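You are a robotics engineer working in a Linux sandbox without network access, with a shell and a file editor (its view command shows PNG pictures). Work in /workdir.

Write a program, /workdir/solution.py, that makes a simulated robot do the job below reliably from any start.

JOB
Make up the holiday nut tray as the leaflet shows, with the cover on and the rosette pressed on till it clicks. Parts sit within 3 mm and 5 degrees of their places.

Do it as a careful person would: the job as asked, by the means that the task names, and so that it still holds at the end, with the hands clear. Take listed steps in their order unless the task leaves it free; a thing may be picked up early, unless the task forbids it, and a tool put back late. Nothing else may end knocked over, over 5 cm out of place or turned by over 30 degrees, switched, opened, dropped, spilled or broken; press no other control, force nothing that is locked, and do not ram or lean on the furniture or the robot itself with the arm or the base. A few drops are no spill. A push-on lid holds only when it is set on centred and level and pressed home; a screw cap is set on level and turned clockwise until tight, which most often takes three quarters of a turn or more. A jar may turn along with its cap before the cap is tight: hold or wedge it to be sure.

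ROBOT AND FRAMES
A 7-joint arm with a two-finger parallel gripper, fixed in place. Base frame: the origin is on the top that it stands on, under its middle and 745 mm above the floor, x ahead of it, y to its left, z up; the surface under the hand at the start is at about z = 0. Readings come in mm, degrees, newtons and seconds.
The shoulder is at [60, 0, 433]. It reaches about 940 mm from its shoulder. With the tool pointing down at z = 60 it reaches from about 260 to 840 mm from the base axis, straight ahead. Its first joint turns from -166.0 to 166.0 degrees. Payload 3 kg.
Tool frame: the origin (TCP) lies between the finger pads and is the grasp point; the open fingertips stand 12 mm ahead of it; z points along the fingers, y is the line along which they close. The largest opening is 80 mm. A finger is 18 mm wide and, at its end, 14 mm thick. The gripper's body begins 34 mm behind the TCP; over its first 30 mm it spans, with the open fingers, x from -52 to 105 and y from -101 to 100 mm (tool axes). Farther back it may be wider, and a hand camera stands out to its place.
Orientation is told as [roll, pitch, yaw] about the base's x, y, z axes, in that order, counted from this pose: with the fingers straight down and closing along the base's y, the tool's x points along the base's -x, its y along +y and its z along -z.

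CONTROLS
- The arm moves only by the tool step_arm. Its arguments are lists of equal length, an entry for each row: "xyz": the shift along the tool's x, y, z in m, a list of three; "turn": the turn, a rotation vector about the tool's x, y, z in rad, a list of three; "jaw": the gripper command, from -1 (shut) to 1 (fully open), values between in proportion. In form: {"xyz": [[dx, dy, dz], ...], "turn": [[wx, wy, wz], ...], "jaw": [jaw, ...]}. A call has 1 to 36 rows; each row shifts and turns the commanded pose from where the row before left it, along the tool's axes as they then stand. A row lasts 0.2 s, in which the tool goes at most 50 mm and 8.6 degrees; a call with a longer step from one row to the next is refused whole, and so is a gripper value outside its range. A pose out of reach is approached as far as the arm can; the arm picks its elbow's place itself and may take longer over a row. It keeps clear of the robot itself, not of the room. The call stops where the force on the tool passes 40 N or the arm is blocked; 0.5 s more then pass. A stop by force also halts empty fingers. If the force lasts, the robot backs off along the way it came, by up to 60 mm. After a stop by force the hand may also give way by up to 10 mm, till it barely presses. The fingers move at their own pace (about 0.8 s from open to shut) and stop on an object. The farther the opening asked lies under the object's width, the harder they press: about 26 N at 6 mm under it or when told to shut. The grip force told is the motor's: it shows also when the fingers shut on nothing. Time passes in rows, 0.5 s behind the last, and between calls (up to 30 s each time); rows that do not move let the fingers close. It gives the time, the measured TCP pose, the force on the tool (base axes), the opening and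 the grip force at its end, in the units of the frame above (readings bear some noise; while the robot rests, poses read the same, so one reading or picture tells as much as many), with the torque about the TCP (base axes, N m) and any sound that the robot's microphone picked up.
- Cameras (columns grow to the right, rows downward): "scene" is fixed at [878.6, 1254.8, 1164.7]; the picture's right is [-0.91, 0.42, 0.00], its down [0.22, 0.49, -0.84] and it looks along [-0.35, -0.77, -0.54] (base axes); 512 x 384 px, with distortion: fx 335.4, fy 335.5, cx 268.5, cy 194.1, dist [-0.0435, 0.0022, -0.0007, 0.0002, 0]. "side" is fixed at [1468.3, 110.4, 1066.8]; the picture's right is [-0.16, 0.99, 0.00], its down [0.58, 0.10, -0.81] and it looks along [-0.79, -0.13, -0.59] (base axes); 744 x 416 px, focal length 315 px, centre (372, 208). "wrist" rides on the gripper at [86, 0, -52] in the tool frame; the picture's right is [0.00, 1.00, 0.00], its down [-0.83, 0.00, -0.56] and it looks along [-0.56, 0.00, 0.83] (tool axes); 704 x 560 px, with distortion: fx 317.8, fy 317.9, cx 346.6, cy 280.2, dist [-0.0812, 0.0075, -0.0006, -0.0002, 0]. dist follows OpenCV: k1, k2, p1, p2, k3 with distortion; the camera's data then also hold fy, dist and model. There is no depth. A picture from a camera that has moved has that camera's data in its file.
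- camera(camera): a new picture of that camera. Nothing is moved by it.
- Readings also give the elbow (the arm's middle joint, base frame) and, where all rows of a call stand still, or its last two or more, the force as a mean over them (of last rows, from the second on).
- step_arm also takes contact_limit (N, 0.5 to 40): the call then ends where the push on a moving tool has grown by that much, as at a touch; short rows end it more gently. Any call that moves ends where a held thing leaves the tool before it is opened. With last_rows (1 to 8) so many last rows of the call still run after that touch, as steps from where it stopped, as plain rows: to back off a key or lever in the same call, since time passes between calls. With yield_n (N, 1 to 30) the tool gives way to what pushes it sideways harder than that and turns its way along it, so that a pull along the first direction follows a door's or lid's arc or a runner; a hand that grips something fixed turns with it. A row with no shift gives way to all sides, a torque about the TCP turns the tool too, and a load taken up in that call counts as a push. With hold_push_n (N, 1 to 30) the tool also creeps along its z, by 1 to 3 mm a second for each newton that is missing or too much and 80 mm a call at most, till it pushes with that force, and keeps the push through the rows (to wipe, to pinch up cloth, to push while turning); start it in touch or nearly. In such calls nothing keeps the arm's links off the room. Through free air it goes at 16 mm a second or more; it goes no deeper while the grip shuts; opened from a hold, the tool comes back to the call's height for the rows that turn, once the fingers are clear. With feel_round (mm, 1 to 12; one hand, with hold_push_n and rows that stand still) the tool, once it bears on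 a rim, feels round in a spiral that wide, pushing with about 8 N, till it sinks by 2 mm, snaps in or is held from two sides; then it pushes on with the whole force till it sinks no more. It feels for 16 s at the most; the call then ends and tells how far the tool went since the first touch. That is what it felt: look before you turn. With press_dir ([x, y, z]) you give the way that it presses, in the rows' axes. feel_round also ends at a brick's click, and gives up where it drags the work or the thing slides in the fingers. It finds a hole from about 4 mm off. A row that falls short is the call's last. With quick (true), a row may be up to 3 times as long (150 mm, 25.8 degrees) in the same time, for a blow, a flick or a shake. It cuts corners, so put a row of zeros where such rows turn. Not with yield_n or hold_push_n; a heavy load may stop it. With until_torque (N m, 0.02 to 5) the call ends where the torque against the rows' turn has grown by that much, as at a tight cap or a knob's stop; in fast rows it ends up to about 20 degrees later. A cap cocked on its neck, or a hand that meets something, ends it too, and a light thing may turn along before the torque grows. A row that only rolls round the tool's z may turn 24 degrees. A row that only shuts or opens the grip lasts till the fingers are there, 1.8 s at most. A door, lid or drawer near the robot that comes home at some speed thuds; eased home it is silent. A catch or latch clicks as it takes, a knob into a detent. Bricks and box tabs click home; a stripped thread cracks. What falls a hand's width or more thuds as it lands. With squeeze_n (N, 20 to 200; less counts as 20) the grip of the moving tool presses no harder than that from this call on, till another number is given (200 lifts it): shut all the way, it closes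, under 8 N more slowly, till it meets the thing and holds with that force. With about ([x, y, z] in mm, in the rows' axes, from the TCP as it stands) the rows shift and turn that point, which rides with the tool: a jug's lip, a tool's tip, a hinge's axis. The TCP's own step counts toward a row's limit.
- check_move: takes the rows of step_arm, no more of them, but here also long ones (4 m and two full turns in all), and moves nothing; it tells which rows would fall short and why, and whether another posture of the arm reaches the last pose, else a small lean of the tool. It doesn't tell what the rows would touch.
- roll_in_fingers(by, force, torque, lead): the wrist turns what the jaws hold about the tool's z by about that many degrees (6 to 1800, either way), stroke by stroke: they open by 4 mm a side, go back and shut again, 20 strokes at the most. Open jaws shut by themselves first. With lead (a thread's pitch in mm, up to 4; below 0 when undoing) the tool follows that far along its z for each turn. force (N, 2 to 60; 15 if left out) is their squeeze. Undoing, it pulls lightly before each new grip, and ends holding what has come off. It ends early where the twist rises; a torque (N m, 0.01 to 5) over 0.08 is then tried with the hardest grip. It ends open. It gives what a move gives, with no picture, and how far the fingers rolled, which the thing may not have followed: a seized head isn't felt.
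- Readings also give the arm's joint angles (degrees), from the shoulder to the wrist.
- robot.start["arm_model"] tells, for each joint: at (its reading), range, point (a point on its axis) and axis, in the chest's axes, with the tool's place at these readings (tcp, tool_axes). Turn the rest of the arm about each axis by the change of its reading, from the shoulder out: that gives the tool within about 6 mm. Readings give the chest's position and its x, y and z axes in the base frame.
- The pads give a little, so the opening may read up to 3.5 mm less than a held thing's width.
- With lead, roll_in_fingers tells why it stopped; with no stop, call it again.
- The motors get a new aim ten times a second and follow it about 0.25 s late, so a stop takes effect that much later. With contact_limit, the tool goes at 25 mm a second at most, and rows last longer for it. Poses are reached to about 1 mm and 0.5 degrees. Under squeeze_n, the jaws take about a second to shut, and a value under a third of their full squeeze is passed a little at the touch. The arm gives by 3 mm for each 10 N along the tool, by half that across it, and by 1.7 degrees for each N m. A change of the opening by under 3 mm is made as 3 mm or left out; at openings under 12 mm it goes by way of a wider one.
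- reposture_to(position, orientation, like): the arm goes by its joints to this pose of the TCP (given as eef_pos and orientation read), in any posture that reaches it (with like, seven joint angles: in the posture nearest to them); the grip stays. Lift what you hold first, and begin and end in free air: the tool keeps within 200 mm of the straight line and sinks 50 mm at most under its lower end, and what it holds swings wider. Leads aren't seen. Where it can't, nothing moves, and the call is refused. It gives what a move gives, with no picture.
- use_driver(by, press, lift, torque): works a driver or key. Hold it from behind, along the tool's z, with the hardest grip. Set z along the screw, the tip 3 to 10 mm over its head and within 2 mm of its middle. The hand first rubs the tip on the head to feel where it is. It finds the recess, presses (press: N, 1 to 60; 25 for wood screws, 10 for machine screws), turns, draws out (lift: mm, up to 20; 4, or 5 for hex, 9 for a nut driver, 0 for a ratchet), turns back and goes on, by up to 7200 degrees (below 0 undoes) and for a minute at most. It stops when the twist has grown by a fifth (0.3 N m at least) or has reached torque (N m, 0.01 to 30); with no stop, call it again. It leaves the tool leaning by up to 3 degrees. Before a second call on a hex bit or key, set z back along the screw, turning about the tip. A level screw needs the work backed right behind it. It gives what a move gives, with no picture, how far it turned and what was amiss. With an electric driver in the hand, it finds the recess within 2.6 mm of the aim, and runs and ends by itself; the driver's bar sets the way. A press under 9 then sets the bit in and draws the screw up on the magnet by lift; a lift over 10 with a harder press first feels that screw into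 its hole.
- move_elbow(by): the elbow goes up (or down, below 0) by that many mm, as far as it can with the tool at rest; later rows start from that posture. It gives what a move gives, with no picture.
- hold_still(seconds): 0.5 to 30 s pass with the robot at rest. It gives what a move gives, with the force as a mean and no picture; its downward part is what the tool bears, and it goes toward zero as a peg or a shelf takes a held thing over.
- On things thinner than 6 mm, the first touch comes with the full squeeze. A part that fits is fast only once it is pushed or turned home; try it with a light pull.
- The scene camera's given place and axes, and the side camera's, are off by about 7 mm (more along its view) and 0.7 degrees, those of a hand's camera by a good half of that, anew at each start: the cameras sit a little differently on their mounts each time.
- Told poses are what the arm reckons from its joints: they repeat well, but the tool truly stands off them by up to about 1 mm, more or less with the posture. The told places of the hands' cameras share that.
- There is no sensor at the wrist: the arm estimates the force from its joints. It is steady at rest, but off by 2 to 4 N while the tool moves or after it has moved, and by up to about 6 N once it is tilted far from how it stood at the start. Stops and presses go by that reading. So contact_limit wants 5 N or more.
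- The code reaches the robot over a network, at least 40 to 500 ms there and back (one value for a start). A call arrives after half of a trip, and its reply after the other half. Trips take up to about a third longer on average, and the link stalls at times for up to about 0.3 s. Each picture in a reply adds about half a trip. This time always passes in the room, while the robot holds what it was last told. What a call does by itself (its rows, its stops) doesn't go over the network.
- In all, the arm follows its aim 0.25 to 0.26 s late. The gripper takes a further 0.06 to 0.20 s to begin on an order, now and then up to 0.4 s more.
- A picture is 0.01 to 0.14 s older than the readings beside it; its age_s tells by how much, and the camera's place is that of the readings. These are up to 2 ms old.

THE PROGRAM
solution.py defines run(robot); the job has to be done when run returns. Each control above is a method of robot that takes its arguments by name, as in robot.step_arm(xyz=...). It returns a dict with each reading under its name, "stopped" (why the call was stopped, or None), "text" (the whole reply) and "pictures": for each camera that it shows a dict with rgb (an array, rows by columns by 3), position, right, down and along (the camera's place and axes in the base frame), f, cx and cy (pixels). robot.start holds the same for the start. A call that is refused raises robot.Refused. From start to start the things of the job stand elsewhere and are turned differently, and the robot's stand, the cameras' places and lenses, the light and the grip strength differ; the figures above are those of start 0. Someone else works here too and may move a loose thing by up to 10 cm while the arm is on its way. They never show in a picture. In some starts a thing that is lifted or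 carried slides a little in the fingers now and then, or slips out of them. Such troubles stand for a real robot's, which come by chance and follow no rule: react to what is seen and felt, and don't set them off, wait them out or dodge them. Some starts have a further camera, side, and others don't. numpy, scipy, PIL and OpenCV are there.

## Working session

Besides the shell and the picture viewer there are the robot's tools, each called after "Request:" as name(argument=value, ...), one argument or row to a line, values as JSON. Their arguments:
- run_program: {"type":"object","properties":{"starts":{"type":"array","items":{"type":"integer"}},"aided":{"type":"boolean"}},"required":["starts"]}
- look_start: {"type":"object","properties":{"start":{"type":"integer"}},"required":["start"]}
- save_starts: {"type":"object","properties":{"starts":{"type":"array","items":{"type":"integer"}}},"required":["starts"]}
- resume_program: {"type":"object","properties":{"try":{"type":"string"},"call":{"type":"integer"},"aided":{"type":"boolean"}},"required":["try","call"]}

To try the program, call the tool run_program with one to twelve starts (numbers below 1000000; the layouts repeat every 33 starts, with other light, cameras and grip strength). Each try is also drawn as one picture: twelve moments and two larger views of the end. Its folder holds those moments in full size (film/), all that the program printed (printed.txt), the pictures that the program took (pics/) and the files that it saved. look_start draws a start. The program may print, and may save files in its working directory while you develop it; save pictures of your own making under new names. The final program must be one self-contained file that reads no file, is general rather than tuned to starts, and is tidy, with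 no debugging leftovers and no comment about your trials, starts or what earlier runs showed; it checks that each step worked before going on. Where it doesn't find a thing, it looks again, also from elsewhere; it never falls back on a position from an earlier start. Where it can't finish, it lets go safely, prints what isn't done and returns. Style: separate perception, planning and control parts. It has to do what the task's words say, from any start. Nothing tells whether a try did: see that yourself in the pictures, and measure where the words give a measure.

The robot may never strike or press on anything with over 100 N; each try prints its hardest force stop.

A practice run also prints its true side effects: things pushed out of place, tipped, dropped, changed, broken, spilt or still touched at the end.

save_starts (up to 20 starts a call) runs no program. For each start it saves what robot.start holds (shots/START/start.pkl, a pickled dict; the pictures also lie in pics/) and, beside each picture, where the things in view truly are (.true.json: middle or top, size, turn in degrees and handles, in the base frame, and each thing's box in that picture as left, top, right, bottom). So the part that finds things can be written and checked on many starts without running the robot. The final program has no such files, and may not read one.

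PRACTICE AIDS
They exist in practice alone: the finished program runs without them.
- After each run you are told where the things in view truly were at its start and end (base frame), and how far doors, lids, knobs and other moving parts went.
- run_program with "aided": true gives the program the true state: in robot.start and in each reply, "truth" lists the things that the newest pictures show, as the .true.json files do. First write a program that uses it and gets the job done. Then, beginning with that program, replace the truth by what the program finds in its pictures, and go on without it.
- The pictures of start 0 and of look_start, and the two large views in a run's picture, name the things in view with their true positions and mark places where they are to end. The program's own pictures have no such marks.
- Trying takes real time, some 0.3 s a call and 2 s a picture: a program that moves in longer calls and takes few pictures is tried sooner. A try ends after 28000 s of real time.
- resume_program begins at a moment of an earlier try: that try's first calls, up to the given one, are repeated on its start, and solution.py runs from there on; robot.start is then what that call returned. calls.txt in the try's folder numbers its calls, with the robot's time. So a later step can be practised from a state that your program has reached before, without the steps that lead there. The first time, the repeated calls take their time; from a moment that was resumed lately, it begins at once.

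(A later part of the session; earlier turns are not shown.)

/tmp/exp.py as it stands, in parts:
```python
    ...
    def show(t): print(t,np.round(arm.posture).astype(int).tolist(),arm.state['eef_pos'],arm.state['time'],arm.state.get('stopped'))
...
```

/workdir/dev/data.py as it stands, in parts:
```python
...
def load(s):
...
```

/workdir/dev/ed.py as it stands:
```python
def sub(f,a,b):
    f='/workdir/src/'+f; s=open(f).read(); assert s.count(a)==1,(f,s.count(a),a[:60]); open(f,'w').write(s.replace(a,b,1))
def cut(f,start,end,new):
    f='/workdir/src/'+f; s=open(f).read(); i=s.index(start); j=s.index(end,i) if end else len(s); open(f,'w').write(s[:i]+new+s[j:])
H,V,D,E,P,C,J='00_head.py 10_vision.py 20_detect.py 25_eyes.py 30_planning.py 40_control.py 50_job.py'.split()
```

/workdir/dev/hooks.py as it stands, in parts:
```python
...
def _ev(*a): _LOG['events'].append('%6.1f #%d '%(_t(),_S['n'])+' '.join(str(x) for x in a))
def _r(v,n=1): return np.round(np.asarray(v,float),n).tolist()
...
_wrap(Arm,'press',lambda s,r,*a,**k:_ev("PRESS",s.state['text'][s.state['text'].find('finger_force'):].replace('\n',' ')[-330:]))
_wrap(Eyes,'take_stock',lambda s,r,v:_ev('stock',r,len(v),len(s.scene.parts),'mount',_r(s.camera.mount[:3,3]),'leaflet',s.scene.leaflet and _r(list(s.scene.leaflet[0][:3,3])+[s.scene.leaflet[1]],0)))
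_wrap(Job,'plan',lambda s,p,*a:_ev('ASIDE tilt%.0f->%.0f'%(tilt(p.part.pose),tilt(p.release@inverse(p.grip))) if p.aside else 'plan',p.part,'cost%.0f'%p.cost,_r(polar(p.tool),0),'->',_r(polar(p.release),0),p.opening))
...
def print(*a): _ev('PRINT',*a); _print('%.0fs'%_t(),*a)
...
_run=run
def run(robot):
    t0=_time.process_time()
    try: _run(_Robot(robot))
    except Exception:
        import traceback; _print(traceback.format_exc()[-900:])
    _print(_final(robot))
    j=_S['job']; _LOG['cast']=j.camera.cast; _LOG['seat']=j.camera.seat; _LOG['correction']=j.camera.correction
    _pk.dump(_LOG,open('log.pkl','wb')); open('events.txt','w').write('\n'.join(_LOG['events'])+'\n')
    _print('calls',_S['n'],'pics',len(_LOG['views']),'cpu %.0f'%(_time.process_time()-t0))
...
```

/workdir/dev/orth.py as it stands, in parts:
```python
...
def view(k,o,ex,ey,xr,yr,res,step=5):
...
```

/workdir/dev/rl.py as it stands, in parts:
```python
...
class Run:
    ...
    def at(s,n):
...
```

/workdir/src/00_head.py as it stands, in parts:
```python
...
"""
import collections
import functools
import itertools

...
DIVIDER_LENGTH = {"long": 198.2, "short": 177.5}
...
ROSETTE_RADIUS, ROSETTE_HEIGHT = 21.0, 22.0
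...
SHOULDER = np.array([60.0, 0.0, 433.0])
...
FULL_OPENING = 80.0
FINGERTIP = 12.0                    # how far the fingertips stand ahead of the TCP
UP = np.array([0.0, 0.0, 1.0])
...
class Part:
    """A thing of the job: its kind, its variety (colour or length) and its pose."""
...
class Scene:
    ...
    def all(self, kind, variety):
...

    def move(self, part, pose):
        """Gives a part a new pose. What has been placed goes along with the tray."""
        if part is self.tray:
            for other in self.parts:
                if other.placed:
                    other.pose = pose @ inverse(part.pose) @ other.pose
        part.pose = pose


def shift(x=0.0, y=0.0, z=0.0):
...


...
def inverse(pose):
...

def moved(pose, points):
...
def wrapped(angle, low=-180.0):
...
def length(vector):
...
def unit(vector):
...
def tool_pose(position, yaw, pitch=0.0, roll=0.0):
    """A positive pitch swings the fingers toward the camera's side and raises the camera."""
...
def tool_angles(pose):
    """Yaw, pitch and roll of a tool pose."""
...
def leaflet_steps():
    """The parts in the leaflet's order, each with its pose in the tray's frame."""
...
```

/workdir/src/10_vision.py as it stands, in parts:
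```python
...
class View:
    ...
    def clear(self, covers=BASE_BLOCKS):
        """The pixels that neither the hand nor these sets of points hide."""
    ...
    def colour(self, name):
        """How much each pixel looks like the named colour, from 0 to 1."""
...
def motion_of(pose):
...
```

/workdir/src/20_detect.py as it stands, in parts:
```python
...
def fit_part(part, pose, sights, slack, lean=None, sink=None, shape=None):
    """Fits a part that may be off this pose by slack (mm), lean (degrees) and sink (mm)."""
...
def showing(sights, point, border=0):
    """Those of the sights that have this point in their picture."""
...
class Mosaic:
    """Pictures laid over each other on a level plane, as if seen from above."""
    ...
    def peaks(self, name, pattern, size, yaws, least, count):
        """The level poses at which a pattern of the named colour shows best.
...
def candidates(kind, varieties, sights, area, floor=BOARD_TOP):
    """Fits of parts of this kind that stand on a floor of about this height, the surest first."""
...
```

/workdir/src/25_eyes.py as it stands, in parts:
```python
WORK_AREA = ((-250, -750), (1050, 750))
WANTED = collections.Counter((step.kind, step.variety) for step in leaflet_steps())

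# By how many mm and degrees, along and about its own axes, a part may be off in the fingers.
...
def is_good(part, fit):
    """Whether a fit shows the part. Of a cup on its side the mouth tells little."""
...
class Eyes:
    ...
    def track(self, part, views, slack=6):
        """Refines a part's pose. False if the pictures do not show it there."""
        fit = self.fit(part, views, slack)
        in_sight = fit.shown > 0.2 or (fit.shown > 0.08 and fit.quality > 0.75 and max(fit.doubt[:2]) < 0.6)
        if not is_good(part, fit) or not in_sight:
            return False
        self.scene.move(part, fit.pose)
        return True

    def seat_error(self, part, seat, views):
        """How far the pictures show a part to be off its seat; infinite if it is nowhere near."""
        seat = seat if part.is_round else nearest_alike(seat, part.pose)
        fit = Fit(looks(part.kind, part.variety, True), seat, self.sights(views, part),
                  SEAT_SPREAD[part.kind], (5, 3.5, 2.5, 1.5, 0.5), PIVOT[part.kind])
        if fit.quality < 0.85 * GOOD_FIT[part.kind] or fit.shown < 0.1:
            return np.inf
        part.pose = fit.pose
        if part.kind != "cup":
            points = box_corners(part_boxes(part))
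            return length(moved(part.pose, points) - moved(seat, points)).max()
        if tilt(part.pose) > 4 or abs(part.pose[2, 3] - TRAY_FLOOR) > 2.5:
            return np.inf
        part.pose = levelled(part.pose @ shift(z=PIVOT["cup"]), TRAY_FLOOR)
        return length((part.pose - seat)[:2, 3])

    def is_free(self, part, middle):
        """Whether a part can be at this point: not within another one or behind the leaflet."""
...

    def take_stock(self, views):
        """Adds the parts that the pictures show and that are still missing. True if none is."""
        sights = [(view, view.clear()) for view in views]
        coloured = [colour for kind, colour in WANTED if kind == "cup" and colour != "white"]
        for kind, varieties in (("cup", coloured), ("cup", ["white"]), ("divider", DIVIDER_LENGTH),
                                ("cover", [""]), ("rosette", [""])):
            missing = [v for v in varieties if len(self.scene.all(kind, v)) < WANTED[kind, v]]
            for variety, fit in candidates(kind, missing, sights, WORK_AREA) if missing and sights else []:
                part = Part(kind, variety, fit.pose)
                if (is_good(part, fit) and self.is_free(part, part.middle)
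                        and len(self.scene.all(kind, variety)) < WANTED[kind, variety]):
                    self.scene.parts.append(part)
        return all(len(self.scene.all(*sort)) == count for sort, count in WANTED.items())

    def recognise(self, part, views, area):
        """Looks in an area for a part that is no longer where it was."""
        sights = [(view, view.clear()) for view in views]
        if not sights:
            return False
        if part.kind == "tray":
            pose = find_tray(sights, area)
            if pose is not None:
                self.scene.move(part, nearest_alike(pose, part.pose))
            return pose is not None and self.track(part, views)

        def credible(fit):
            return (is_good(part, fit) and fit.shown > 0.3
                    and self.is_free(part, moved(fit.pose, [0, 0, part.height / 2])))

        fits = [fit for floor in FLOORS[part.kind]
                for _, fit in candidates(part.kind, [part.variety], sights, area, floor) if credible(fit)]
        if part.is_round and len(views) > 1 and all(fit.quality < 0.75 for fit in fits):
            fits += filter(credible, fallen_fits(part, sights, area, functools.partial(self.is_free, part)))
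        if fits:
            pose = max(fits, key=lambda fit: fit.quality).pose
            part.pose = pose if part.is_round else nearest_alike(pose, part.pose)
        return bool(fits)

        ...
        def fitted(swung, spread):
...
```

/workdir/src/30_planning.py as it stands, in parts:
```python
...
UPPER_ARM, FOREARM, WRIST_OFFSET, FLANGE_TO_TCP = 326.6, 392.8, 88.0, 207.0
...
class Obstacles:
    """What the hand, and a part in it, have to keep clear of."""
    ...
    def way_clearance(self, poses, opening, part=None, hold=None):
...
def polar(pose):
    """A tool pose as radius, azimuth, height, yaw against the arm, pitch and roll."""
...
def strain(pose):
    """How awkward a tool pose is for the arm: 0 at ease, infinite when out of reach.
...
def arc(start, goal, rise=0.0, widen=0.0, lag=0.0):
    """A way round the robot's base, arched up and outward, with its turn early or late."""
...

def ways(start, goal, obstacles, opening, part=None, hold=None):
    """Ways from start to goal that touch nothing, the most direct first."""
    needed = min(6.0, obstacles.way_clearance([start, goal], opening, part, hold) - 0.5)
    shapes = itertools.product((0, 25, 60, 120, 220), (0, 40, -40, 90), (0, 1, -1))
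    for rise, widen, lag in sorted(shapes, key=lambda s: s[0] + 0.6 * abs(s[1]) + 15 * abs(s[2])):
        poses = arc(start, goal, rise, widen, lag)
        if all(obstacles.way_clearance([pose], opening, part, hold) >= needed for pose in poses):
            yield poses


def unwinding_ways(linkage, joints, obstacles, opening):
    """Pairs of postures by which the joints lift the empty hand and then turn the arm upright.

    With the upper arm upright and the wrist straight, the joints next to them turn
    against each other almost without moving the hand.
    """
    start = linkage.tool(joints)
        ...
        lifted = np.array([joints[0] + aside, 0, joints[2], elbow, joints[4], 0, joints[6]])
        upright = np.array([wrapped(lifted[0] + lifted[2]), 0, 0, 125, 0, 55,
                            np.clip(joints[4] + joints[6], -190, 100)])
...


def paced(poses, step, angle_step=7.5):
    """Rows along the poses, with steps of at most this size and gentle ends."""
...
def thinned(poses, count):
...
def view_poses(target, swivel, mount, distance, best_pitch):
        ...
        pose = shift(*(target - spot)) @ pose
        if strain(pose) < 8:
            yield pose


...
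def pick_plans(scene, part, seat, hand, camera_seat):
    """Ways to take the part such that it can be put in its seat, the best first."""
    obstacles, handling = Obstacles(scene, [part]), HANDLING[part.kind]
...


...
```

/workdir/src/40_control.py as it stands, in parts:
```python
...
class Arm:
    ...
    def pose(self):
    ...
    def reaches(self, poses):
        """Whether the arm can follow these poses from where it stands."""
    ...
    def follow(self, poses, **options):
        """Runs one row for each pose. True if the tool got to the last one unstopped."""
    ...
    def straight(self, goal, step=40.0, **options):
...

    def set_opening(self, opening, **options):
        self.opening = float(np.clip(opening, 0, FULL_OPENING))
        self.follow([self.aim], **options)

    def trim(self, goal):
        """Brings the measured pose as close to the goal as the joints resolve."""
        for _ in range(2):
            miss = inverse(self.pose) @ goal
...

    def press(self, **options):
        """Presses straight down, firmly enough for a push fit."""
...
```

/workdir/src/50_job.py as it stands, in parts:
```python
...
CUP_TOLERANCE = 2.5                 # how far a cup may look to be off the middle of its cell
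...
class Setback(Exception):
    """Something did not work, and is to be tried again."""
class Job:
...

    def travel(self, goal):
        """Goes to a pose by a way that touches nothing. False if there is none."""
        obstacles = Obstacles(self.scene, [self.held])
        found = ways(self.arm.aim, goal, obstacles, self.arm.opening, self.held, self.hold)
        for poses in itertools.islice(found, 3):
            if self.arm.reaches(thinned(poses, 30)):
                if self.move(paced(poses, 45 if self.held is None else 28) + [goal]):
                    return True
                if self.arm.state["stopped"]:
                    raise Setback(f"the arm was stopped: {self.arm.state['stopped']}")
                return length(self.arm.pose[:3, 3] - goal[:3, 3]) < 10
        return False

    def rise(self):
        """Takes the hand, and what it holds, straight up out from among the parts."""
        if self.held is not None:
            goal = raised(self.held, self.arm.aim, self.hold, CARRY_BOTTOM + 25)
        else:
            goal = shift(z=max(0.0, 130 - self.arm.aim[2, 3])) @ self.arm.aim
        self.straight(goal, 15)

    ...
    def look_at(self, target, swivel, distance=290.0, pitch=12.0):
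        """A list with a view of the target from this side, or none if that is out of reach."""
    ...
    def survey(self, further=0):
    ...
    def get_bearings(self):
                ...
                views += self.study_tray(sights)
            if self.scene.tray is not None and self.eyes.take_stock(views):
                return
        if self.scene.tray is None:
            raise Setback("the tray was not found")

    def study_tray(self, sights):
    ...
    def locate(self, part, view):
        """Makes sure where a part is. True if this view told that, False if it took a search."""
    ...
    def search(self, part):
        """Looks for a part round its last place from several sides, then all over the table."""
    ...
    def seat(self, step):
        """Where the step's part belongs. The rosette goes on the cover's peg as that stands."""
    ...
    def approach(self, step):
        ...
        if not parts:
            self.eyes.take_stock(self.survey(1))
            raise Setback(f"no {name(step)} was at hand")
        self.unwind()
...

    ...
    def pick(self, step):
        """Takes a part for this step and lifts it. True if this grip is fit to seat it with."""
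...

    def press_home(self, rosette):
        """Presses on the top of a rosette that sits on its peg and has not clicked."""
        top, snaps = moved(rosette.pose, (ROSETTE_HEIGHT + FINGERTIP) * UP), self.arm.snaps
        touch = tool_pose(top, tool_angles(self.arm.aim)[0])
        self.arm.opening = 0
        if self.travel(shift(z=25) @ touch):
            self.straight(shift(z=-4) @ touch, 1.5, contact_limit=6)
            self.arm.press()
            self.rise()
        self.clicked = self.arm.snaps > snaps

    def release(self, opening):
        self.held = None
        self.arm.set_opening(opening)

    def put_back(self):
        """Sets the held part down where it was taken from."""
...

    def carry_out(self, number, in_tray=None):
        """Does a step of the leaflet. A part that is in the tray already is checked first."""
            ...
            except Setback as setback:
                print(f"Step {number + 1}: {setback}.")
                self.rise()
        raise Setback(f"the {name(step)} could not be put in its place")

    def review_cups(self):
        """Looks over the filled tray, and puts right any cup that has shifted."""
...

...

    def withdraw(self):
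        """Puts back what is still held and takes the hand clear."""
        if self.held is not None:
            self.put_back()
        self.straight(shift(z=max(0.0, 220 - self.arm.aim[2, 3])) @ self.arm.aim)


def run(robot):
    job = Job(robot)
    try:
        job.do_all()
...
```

View /workdir/pics/m.png

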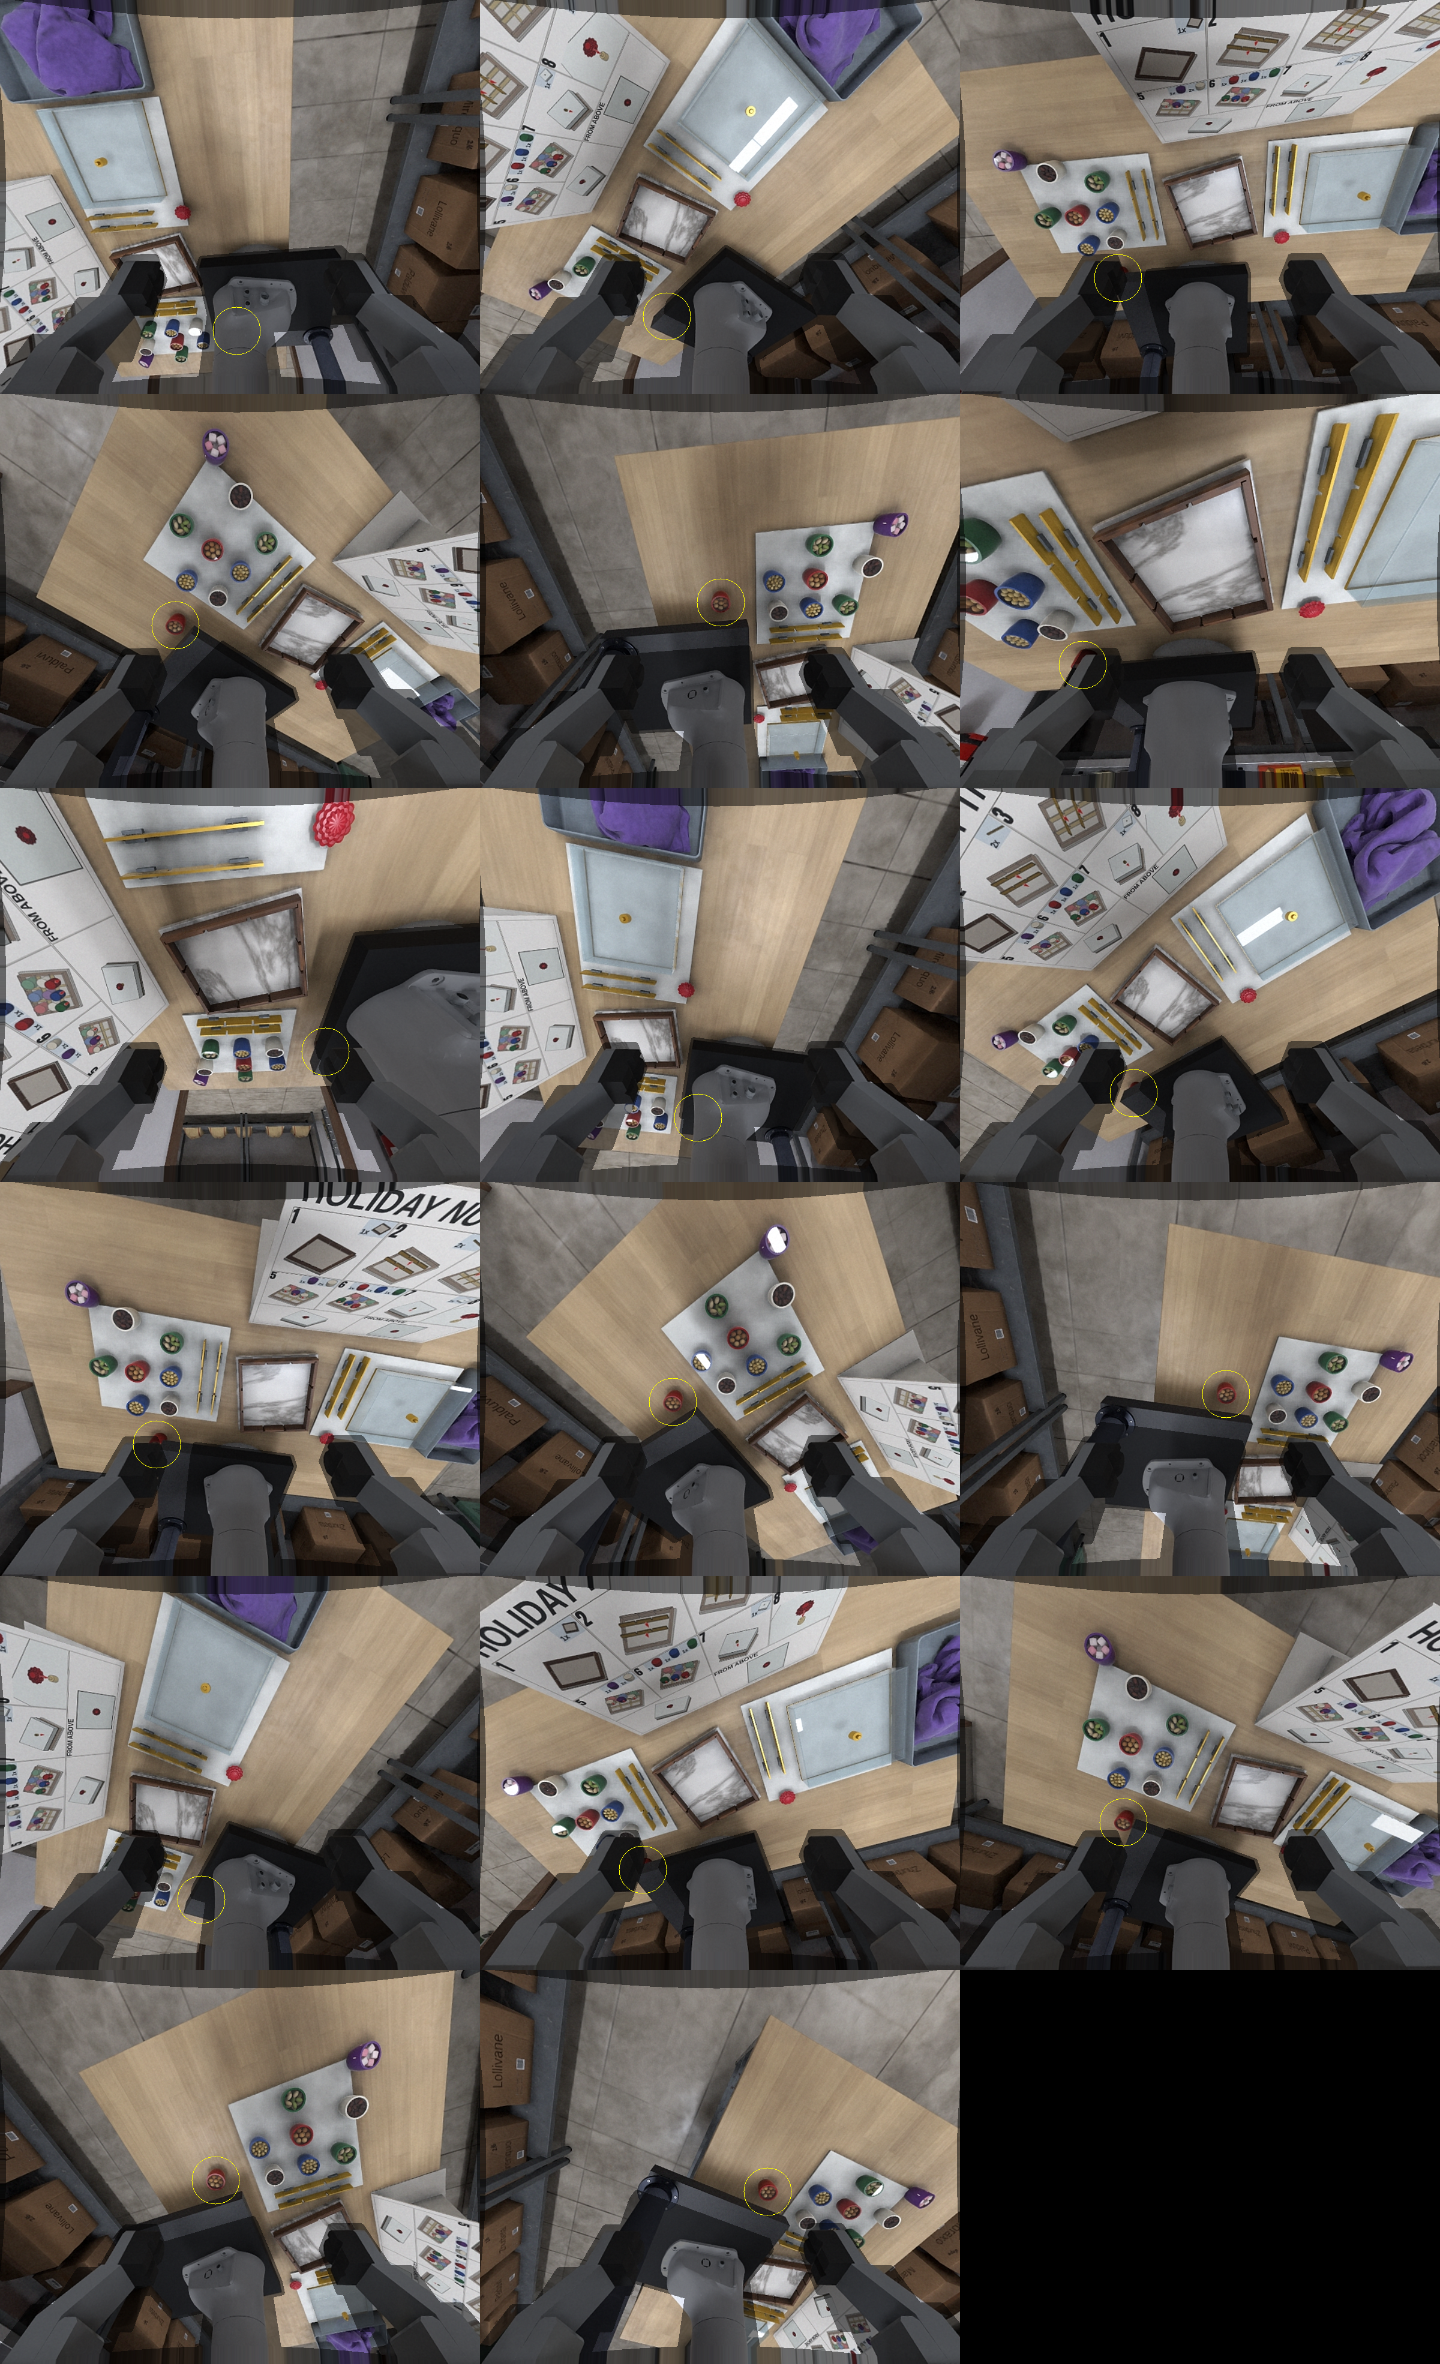

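```bash
cd /workdir/dev && cat > a.py <<'E'
from rl import *
R=Run('020_start35')
views=[R.at(n)[0] for n in R.v if n<=46]
sights=[(v,v.clear()) for v in views]
for z in (43,38):
  m=Mosaic(sights,WORK_AREA,z,2); im=m.colour('red')
  i,j=int((246-m.origin[1])/2),int((88-m.origin[0])/2)
  print((im[i-15:i+16:2,j-15:j+16:2]*99).astype(int))
  print([p[:2,3].tolist() for p in m.peaks('red',cup_pattern,26,[0],0.05,12)])
near=showing(sights,np.array([88,246,20.]))
f=fit_part(Part('cup','red',shift(88,246,5)),shift(88,246,5),near,7); print(f.quality,f.scores,f.pose[:3,3])
E
python3 a.py; cat t_det.py
```

```text
[[ 0  0  0  0  0  0  0  0  0  0  0  0  0  0  0  0]
 [ 0  0  0  0  0  0  0  0  0  0  0  0  0  0  0  0]
 [ 0  0  0  0  0  0 11 36 35 36 26  6  0  0  0  0]
 [ 0  0  0  0  6 64 79 79 78 66 35 37 37 25  3  0]
 [ 0  0  0 19 75 79 60 15 27 39 43 37 33 37 37 26]
 [ 0  0  7 63 77 38  0  0  0  1 19 42 40 37 37 34]
 [ 0  0 40 77 36  0  0  0  0  0  0 16 44 41 37 34]
 [ 0  0 44 53 30  1  0  0  0  0  0  0 41 56 37 38]
 [ 0  0 45 44 27  1  0  0  0  0  0  0 38 62 37 33]
 [ 0  0 44 32 32  0  0  0  0  0  0  0 33 62 34 32]
 [ 0  0 41 21 35  3  0  0  0  0  0  0 50 49 32 32]
 [ 0  0 23 32 32 35  3  0  0  0  0 33 70 40 32 32]
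 [ 0  0  5 41 30 35 36 26 11  8 49 71 71 35 32 32]
 [ 0  0  0 36 43 40 52 59 65 75 77 71 63 32 32 30]
 [ 0  0  0  1 43 45 45 45 43 43 42 39 13  0  0  0]
 [ 0  0  0  0 30 45 45 43 43 43 42 36  0  0  0  0]]
[[316.0, 290.0], [90.0, 248.0], [356.0, 296.0], [114.0, 284.0], [328.0, 330.0], [276.0, 278.0], [166.0, -226.0], [72.0, 212.0], [106.0, 212.0], [226.0, -246.0], [698.0, -346.0], [54.0, 268.0]]
[[ 0  0  0  0  0  0  0  0  0  0  0  0  0  0  4  0]
 [ 0  0  0  0  0  0  0  0  0  0  0  0  0  0  0  0]
 [ 0  0  0  0  5 48 86 95 97 74 27  1  0  0  0  0]
 [ 0  0  0 18 95 97 95 72 58 66 95 68 35 13  0  0]
 [ 0  0 12 78 79 47  2  0  0  6 31 68 56 37 33 14]
 [ 0  0 62 79 21  0  0  0  0  0  1 30 79 40 37 33]
 [ 0  0 79 51  0  0  0  0  0  0  0  1 73 61 37 34]
 [ 0  5 78 39  1  0  0  0  0  0  0  0 64 74 37 38]
 [ 0  1 79 28  0  0  0  0  0  0  0  0 54 77 38 32]
 [ 0  0 73 32  0  0  0  0  0  0  0  0 61 68 32 32]
 [ 0  0 45 54  7  0  0  0  0  0  0 13 81 51 32 32]
 [ 0  0 15 70 43  6  0  0  0  0 27 81 77 38 32 32]
 [ 0  0  0 45 64 70 48 25 20 55 82 77 73 32 32 32]
 [ 0  0  0 14 45 56 75 81 80 77 76 75 57 31 27 15]
 [ 0  0  0  0 40 45 45 45 43 42 42 39  3  0  0  0]
 [ 0  0  0  0 11 45 45 42 42 42 39 16  0  0  0  0]]
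[[88.0, 246.0], [316.0, 290.0], [114.0, 282.0], [100.0, 208.0], [356.0, 298.0], [74.0, 208.0], [276.0, 278.0], [162.0, -228.0], [332.0, 328.0], [310.0, 332.0], [56.0, 274.0], [210.0, -264.0]]
0.546760710553814 [np.float64(0.7298850574712644), np.float64(0.36363636363636365)] [ 86.71 246.21  -1.07]
from env import *
for s in ([int(a) for a in sys.argv[1:]] or sorted(data.RUNS)):
    cam,V,T=load_start(s,True); V=[v for v in V if v.tag in('survey','tray')]; t=time.time()
    sc=Scene(); e=Eyes(cam,sc); sights=[(v,v.clear()) for v in V]
    sc.leaflet=find_leaflet(sights); sc.tray=[q for q in T if q.kind=='tray'][0]; sc.parts=[sc.tray]
    ok=e.take_stock(V); out=[]
    for p in sc.parts[1:]:
        d=min(length(q.middle-p.middle) for q in T if (q.kind,q.variety)==(p.kind,p.variety))
        out.append('%s%s%.1f'%('!' if d>4 else '',(p.variety or p.kind)[:2],d))
    print(s,ok,' '.join(out),'t%.1f'%(time.time()-t))
    print('    ',[(v[0],round(f.quality,2),np.round(f.scores,1).tolist()) for v,f in candidates('divider',DIVIDER_LENGTH,sights,WORK_AREA)][:5])
```

```bash
cd /workdir/dev && cat > a.py <<'E'
from rl import *
def stretch(pose):
    axis = pose[:3, 2]
    flange = pose[:3, 3] - FLANGE_TO_TCP * axis - SHOULDER
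    outward = unit(flange * [1, 1, 0]); across = unit(outward - (outward @ axis) * axis)
    return length(flange - WRIST_OFFSET * across), flange
allc=[]
for d in sorted(glob.glob('../runs/0[12]*/log.pkl')):
    try: L=pickle.load(open(d,'rb'))
    except: continue
    if not isinstance(L,dict) or 'calls' not in L: continue
    k=0
    for n,name,kw,r in L['calls']:
        roll,pitch,yaw=r['orientation']; P=tool_pose(r['eef_pos'],yaw,pitch,roll); s,fl=stretch(P)
        b='blocked' in str(r['stopped'])
        allc.append((r['joint angles'][3],s,b))
        if b and k<3: k+=1; print(d[8:20],n,np.round(polar(P)),np.round(r['joint angles']),'stretch %.0f strain %.0f'%(s,strain(P)),fl.round(),r['stopped'][15:70])
a=np.array(allc)
for lo in range(150,178,2):
    m=(a[:,0]>=lo)&(a[:,0]<lo+2); print(lo,m.sum(),a[m,2].sum(),np.percentile(a[m,1],[0,50,100]).round() if m.any() else '')
E
python3 a.py
```

```text
019_start40/ 434 [295.  25. 162. 101.  22.   0.] [-101.   -5.  126.  167.  -70.   19.  -31.] stretch 217 strain 6 [222. 188. -80.] 8: the arm was blocked (arm near the robot's body); the
019_start40/ 437 [297.  25. 170. 109.  20.   0.] [-108.   -2.  130.  167.  -77.   18.  -36.] stretch 208 strain 9 [222. 176. -69.] 4: the arm was blocked (arm near the robot's body); the
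019_start40/ 440 [297.  25. 170. 110.  20.   0.] [-108.   -1.  129.  167.  -77.   18.  -37.] stretch 207 strain 9 [221. 175. -68.] 2: the arm was blocked (arm near the robot's body); the
020_start58/ 376 [258.   0. 147.  64.  14.   0.] [-40.   5.  34. 170. -56.  20. -14.] stretch 211 strain 8 [281.  46. -86.] 8: the arm was blocked (arm near the robot's body); the
150 240 0.0 [218. 304. 346.]
152 254 0.0 [202. 313. 335.]
154 287 0.0 [192. 302. 325.]
156 240 0.0 [142. 266. 314.]
158 211 0.0 [164. 270. 302.]
160 163 0.0 [139. 266. 291.]
162 169 0.0 [155. 261. 280.]
164 116 0.0 [159. 249. 269.]
166 103 6.0 [137. 241. 259.]
168 58 0.0 [171. 236. 248.]
170 33 1.0 [136. 225. 232.]
172 38 0.0 [162. 217. 223.]
174 2 0.0 [163. 177. 191.]
176 0 0.0 
```

```bash
cd /workdir/dev && cat > e.py <<'E'
from ed import *
sub(H,"import collections\n","import collections\nimport contextlib\n")
sub(H,'''    def move(self, part, pose):
        """Gives''','''    def missing(self):
        """The sorts of parts that the leaflet calls for and that have not all been found."""
        wanted = collections.Counter((step.kind, step.variety) for step in leaflet_steps())
        return [sort for sort, count in wanted.items() if len(self.all(*sort)) < count]

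    def move(self, part, pose):
        """Gives''')
sub(E,"WANTED = collections.Counter((step.kind, step.variety) for step in leaflet_steps())\n","")
cut(E,"    def take_stock(self, views):","    def recognise(",'''    def take_stock(self, views):
        """Adds the missing parts that the pictures show. Gives the spots where one might be."""
        sights, doubtful = [(view, view.clear()) for view in views], []
        for kind, varieties in (("cup", ["red", "blue", "green", "purple"]), ("cup", ["white"]),
                                ("divider", DIVIDER_LENGTH), ("cover", [""]), ("rosette", [""])):
            missing = [variety for variety in varieties if (kind, variety) in self.scene.missing()]
            for variety, fit in candidates(kind, missing, sights, WORK_AREA) if missing and sights else []:
                part = Part(kind, variety, fit.pose)
                if (kind, variety) in self.scene.missing() and self.is_free(part, part.middle):
                    if is_good(part, fit):
                        self.scene.parts.append(part)
                    else:
                        doubtful.append((fit.quality, part.middle))
        return [spot for quality, spot in sorted(doubtful, key=lambda pair: -pair[0]) if quality > 0.25]

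''')
sub(E,"(fit.shown > 0.08 and fit.quality > 0.75 and max(fit.doubt[:2]) < 0.6)","(fit.shown > 0.08 and fit.quality > 0.75 and max(fit.doubt[:2]) < 0.9)")
sub(E,'''        part.pose = fit.pose
        if part.kind != "cup":
''','''        sunk = max(0.0, (inverse(seat) @ fit.pose)[2, 3] * -1)      # no part lies lower than its seat
        part.pose = shift(z=sunk) @ fit.pose
        if part.kind != "cup":
''')
sub(E,'''max(0.0, (inverse(seat) @ fit.pose)[2, 3] * -1)      #''','''max(0.0, (seat - fit.pose)[2, 3])        #''')
cut(P,"def ways(","def unwinding_ways(",'''def ways(start, goal, obstacles, opening, part=None, hold=None):
    """Ways from start to goal that touch nothing: direct ones first, awkward ones last."""
    needed = min(6.0, obstacles.way_clearance([start, goal], opening, part, hold) - 0.5)
    shapes = itertools.product((0, 25, 60, 120, 220), (0, 40, -40, 90), (0, 1, -1))
    bearable, awkward = max(strain(start), strain(goal)) + 3, []
    for rise, widen, lag in sorted(shapes, key=lambda s: s[0] + 0.6 * abs(s[1]) + 15 * abs(s[2])):
        poses = arc(start, goal, rise, widen, lag)
        if all(obstacles.way_clearance([pose], opening, part, hold) >= needed for pose in poses):
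            if max(map(strain, poses)) <= bearable:
                yield poses
            else:
                awkward.append(poses)
    yield from awkward


''')
sub(P,"upright = np.array([wrapped(lifted[0] + lifted[2]), 0, 0, 125, 0, 55,","upright = np.array([wrapped(lifted[0] + lifted[2]), 20, 0, 75, 0, 85,")
sub(P,"if strain(pose) < 8:","if strain(pose) < 5:")
sub(P,'"""Ways to take the part such that it can be put in its seat, the best first."""','"""Ways to take the part such that it can be put in its seat."""')
cut(C,"    def set_opening(","    def trim(",'''    def set_opening(self, opening, **options):
        """Moves the fingers, and once more if a stop by force has halted them."""
        self.opening = float(np.clip(opening, 0, FULL_OPENING))
        if not self.follow([self.aim], **options):
            self.follow([self.aim], **options)

''')
cut(J,"    def travel(self, goal):","    def rise(self):",'''    def travel(self, goal):
        """Goes to a pose by a way that touches nothing. False if there is none."""
        obstacles, step = Obstacles(self.scene, [self.held]), 45 if self.held is None else 28
        found = ways(self.arm.aim, goal, obstacles, self.arm.opening, self.held, self.hold)
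        for poses in itertools.islice(found, 3):
            if not self.arm.reaches(thinned(poses, 30)):
                continue
            if self.move(paced(poses, step) + [goal]):
                return True
            stopped = self.arm.state["stopped"]
            if not stopped:
                return length(self.arm.pose[:3, 3] - goal[:3, 3]) < 10
            reached = np.argmin([length(motion_of(inverse(self.arm.aim) @ pose)) for pose in poses])
            went_back = self.move(paced([self.arm.aim, *poses[max(0, reached - 1)::-1]], step))
            if "blocked" not in stopped or not went_back:
                raise Setback(f"the arm was stopped: {stopped}")
        return False

''')
sub(J,'''            if self.scene.tray is not None and self.eyes.take_stock(views):
                return
        if self.scene.tray is None:
            raise Setback("the tray was not found")
''','''            if self.scene.tray is not None and self.take_stock(views):
                return
        if self.scene.tray is None:
            raise Setback("the tray was not found")

    def take_stock(self, views):
        """Adds the parts in these views, with a closer look at unclear ones. True if all are found."""
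        for spot in self.eyes.take_stock(views)[:3]:
            if self.scene.missing():
                self.eyes.take_stock(self.look_at(spot, 180, 230) + self.look_at(spot, 110, 230))
        return not self.scene.missing()
''')
sub(J,"            self.eyes.take_stock(self.survey(1))\n","            self.take_stock(self.survey(1))\n")
cut(J,"    def press_home(self, rosette):","    def release(",'''    def press_home(self, rosette):
        """Presses on the top of a rosette that sits on its peg, unless it has clicked."""
        if self.clicked:
            return
        top, snaps = moved(rosette.pose, (ROSETTE_HEIGHT + FINGERTIP) * UP), self.arm.snaps
        touch = tool_pose(top, tool_angles(self.arm.aim)[0])
        self.arm.opening = 0
        if self.travel(shift(z=25) @ touch):
            self.straight(shift(z=-4) @ touch, 1.5, contact_limit=6)
            self.arm.press()
            self.rise()
        if self.arm.snaps == snaps:
            raise Setback("the rosette is on its peg but has not clicked")

''')
sub(J,'''                print(f"Step {number + 1}: {setback}.")
                self.rise()
''','''                self.recover(setback)
''')
sub(J,'''    def carry_out(self, number''','''    def recover(self, setback):
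        print(f"Setback: {setback}.")
        with contextlib.suppress(Setback):
            self.rise()

    def persist(self, action, *arguments):
        """Does something, and does it again after a setback, three times at the most."""
        for _ in range(2):
            try:
                return action(*arguments)
            except Setback as setback:
                self.recover(setback)
        return action(*arguments)

    def carry_out(self, number''')
cut(J,"    def review_cups(self):","    def withdraw(",'''    def shifted_cups(self):
        """Looks over the filled tray and gives the steps whose cups seem to have shifted."""
        tray = self.scene.tray
        views = self.look_at(tray.middle, 150, 220, 20) + self.look_at(tray.middle, 60, 220, 20)
        if not (views and self.locate(tray, views[-1])):
            return []
        return [number for number, part in self.fitted.items() if part.kind == "cup"
                and self.eyes.seat_error(part, self.seat(self.steps[number]), views) > CUP_TOLERANCE - 0.3]

    def do_all(self):
        self.persist(self.get_bearings)
        self.persist(self.make_room, 40)
        for number, step in enumerate(self.steps):
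            for shifted in self.persist(self.shifted_cups) if step.kind == "cover" else []:
                self.carry_out(shifted, self.fitted.pop(shifted))
            self.carry_out(number)
        rosette = self.fitted.pop(number)
        self.persist(self.press_home, rosette)
        self.fitted[number] = rosette

''')
cut(J,"    def withdraw(self):","def run(",'''    def withdraw(self):
        """Puts back what is still held and takes the hand clear."""
        with contextlib.suppress(Setback):
            if self.held is not None:
                self.put_back()
        self.release(self.arm.opening or FULL_OPENING)
        self.straight(shift(z=max(0.0, 220 - self.arm.aim[2, 3])) @ self.arm.aim)


''')
sub('hooks.py',"_ev('stock',r,len(v)","_ev('stock',not s.scene.missing(),_r(r,0),len(v)")
E
python3 e.py; cd ..; ./mk; grep -h "left the tool" runs/0*/events.txt | cut -c1-150; for f in runs/0[12]*/events.txt; do grep -H "hand .* slid" $f | python3 -c "
import sys,re
for l in sys.stdin:
    m=[float(x) for x in re.search(r'slid \[([^]]*)\]',l).group(1).split(',')]
    e=re.search(r'tilt ([\d.]+)/(\d+)',l)
    if max(abs(x) for x in m[:3])>3 or (e and int(e.group(2))>2): print(l[5:17],re.sub(r'\[[^]]*\] slid','',l[l.find('hand')+5:l.find('doubt')]),l[l.find('err'):].strip()[:50])
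"; done | tail -40
```

```text
2278 lines
 572.1 #399 stop stopped in row 14: the held thing left the tool heard None [475.4, 11.7, 184.9] F [-1.3, 0.2, 0.0] gap 0.0
 585.6 #409 stop stopped in row 4: the held thing left the tool heard None [470.9, 1.2, 121.5] F [-1.2, 0.4, -0.7] gap 0.0
 357.7 #219 stop stopped in row 13: the held thing left the tool heard None [415.2, 2.3, 98.1] F [0.4, -0.5, -1.0] gap 0.0
 295.0 #175 stop stopped in row 7: the held thing left the tool heard None [441.2, -3.1, 98.7] F [0.3, -0.1, 0.2] gap 19.0
 344.3 #197 stop stopped in row 5: the held thing left the tool heard None [315.3, 207.7, 82.8] F [0.1, 0.4, -0.2] gap 20.9
 570.3 #348 stop stopped in row 6: the held thing left the tool heard None [153.3, -315.5, 121.3] F [0.0, 0.7, -2.4] gap 0.0
011_start6/e white cup q0.76  [0.9, 1.0, -7.9, 1.3, -0.8, 0.0]  err[-0.4, -0.3, 0.9] tilt 1.7/1 gap 42.2
011_start6/e cover q0.76  [0.5, 0.3, -3.9, -0.5, 0.1, -0.1]  err[0.4, -0.5, 1.3] tilt 0.7/0 dyaw -0.2 gap 17.2
012_start0/e purple cup q0.82  [3.9, 0.1, -5.4, 0.1, -6.3, -0.0]  err[-0.3, 2.4, -3.3] tilt 6.3/0 gap 44.0
012_start0/e rosette q0.89  [3.4, 0.1, -1.4, -0.5, -1.1, -0.0]  err[3.7, 0.7, -2.1] tilt 1.3/3 gap 40.0
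012_start0/e rosette q0.87  [0.2, -0.9, 1.4, -1.8, -1.3, 0.0]  err[4.8, 0.8, -2.2] tilt 1.5/5 gap 39.7
012_start0/e rosette q0.82  [-0.9, -0.3, 1.6, -1.3, 1.6, -0.0]  err[3.5, 0.7, -1.0] tilt 1.9/6 gap 39.7
012_start0/e rosette q0.77  [-0.1, -0.1, 0.0, -0.5, 0.6, -0.0]  err[3.9, 0.9, -1.4] tilt 1.2/4 gap 39.7
012_start0/e rosette q0.83  [0.2, -0.1, 0.0, -1.7, -2.1, -0.0]  err[4.4, 0.8, -1.5] tilt 2.5/3 gap 39.7
012_start0/e rosette q0.84  [0.2, -0.5, -1.3, -2.3, -0.5, 0.0]  err[2.7, -2.1, -1.8] tilt 2.3/6 gap 39.4
012_start0/e rosette q0.79  [0.2, 0.5, 0.1, -0.6, -0.3, -0.0]  err[3.2, -1.6, -2.1] tilt 0.9/4 gap 39.4
012_start0/e rosette q0.84  [-0.0, 0.0, -0.0, -0.1, -0.1, 0.0]  err[3.4, -2.4, -1.7] tilt 0.6/4 gap 39.4
012_start14/ long divider q0.74  [-0.5, -0.5, -1.1, 0.4, -0.3, 0.1]  err[1.8, -0.4, -0.7] tilt 0.5/8 dyaw -0.6 gap 2.4
012_start24/ purple cup q0.81  [4.6, 0.1, -3.2, -0.1, -5.2, 0.0]  err[-1.4, 3.2, -3.8] tilt 5.3/1 gap 44.0
012_start24/ blue cup q0.86  [1.2, 0.1, -5.7, -0.0, -0.5, 0.0]  err[-0.8, 0.2, -0.2] tilt 0.5/0 gap 43.8
016_start0/e rosette q0.63  [-0.1, 0.3, -2.5, 0.1, -0.0, -0.0]  err[-0.6, -3.1, 2.0] tilt 0.0/3 gap 40.2
019_start37/ purple cup q0.78  [0.4, 0.0, -3.3, 0.0, -0.0, 0.0]  err[0.2, -0.1, -0.9] tilt 0.2/0 gap 44.1
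019_start37/ white cup q0.89  [4.7, 0.4, 0.8, 0.3, -5.5, -0.0]  err[0.4, -0.2, 1.1] tilt 5.3/6 gap 44.1
019_start40/ long divider q0.83  [-3.3, -0.6, -1.3, 0.0, -0.0, 0.3]  err[-0.4, -0.7, -0.6] tilt 0.0/1 dyaw 0.3 gap 2.2
019_start40/ red cup q0.63  [3.5, 0.4, -1.2, 0.2, -0.0, -0.0]  err[0.1, -0.5, -2.1] tilt 0.2/1 gap 40.1
019_start40/ red cup q0.76  [18.4, -0.2, -9.5, -0.0, -19.4, -0.0]  err[1.8, 3.9, -9.3] tilt 19.3/12 gap 40.0
019_start40/ red cup q0.67  [-0.9, -0.2, -1.4, -0.0, 0.0, 0.0]  err[0.9, 0.1, -10.7] tilt 0.4/7 gap 40.0
019_start47/ long divider q0.74  [1.2, 0.0, 3.9, -0.0, -5.6, 0.1]  err[-1.9, -0.5, 4.3] tilt 5.6/1 dyaw -0.4 gap 2.3
019_start47/ long divider q0.84  [-1.2, 0.1, -8.5, 0.2, 10.1, 0.1]  err[1.1, 0.9, -6.4] tilt 9.7/1 dyaw -0.3 gap 2.3
019_start47/ white cup q0.78  [-0.7, -0.1, -4.4, -0.0, -0.0, -0.0]  err[-0.6, -0.0, 0.5] tilt 0.4/1 gap 43.3
019_start47/ white cup q0.77  [0.6, -0.7, -1.0, -0.3, -0.0, 0.0]  err[-1.3, -0.4, 0.9] tilt 0.4/3 gap 44.1
019_start50/ white cup q0.60  [2.2, 0.1, -9.2, 0.0, 0.0, 0.0]  err[0.4, 0.9, -1.4] tilt 0.2/2 gap 42.2
019_start50/ purple cup q0.70  [1.2, -0.3, -4.1, -0.3, -0.0, -0.0]  err[0.1, 0.9, -2.0] tilt 0.6/0 gap 42.9
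019_start50/ white cup q0.90  [2.7, -0.0, -3.5, -0.0, -0.0, 0.0]  err[-0.0, -1.1, 0.8] tilt 0.4/2 gap 43.7
019_start50/ green cup q0.81  [1.2, -0.4, -5.3, -0.2, -0.0, -0.0]  err[-0.2, 0.3, -1.1] tilt 0.3/0 gap 43.7
020_start35/ white cup q0.89  [0.5, 0.0, -7.7, 0.2, -0.0, -0.0]  err[-1.3, 0.9, 0.8] tilt 0.2/2 gap 44.4
020_start64/ red cup q0.75  [-0.2, 0.1, -3.9, 0.3, 0.0, -0.0]  err[-0.3, 0.1, 0.1] tilt 0.3/0 gap 44.7
020_start64/ rosette q0.53  [-0.4, -0.0, -9.0, 0.0, 0.0, -0.0]  err[-3.7, 4.1, -1.8] tilt 0.5/5 gap 39.9Traceback (most recent call last):
  File "/workdir/dev/e.py", line 163, in <module>
    sub('hooks.py',"_ev('stock',r,len(v)","_ev('stock',not s.scene.missing(),_r(r,0),len(v)")
    ~~~^^^^^^^^^^^^^^^^^^^^^^^^^^^^^^^^^^^^^^^^^^^^^^^^^^^^^^^^^^^^^^^^^^^^^^^^^^^^^^^^^^^^^^
  File "/workdir/dev/ed.py", line 2, in sub
    f='/workdir/src/'+f; s=open(f).read(); assert s.count(a)==1,(f,s.count(a),a[:60]); open(f,'w').write(s.replace(a,b,1))
                           ~~~~^^^
FileNotFoundError: [Errno 2] No such file or directory: '/workdir/src/hooks.py'
```

```bash
cd /workdir && sed -i "s/_ev('stock',r,len(v)/_ev('stock',not s.scene.missing(),_r(r,0),len(v)/" dev/hooks.py && ./mk
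```

```text
2278 lines
```

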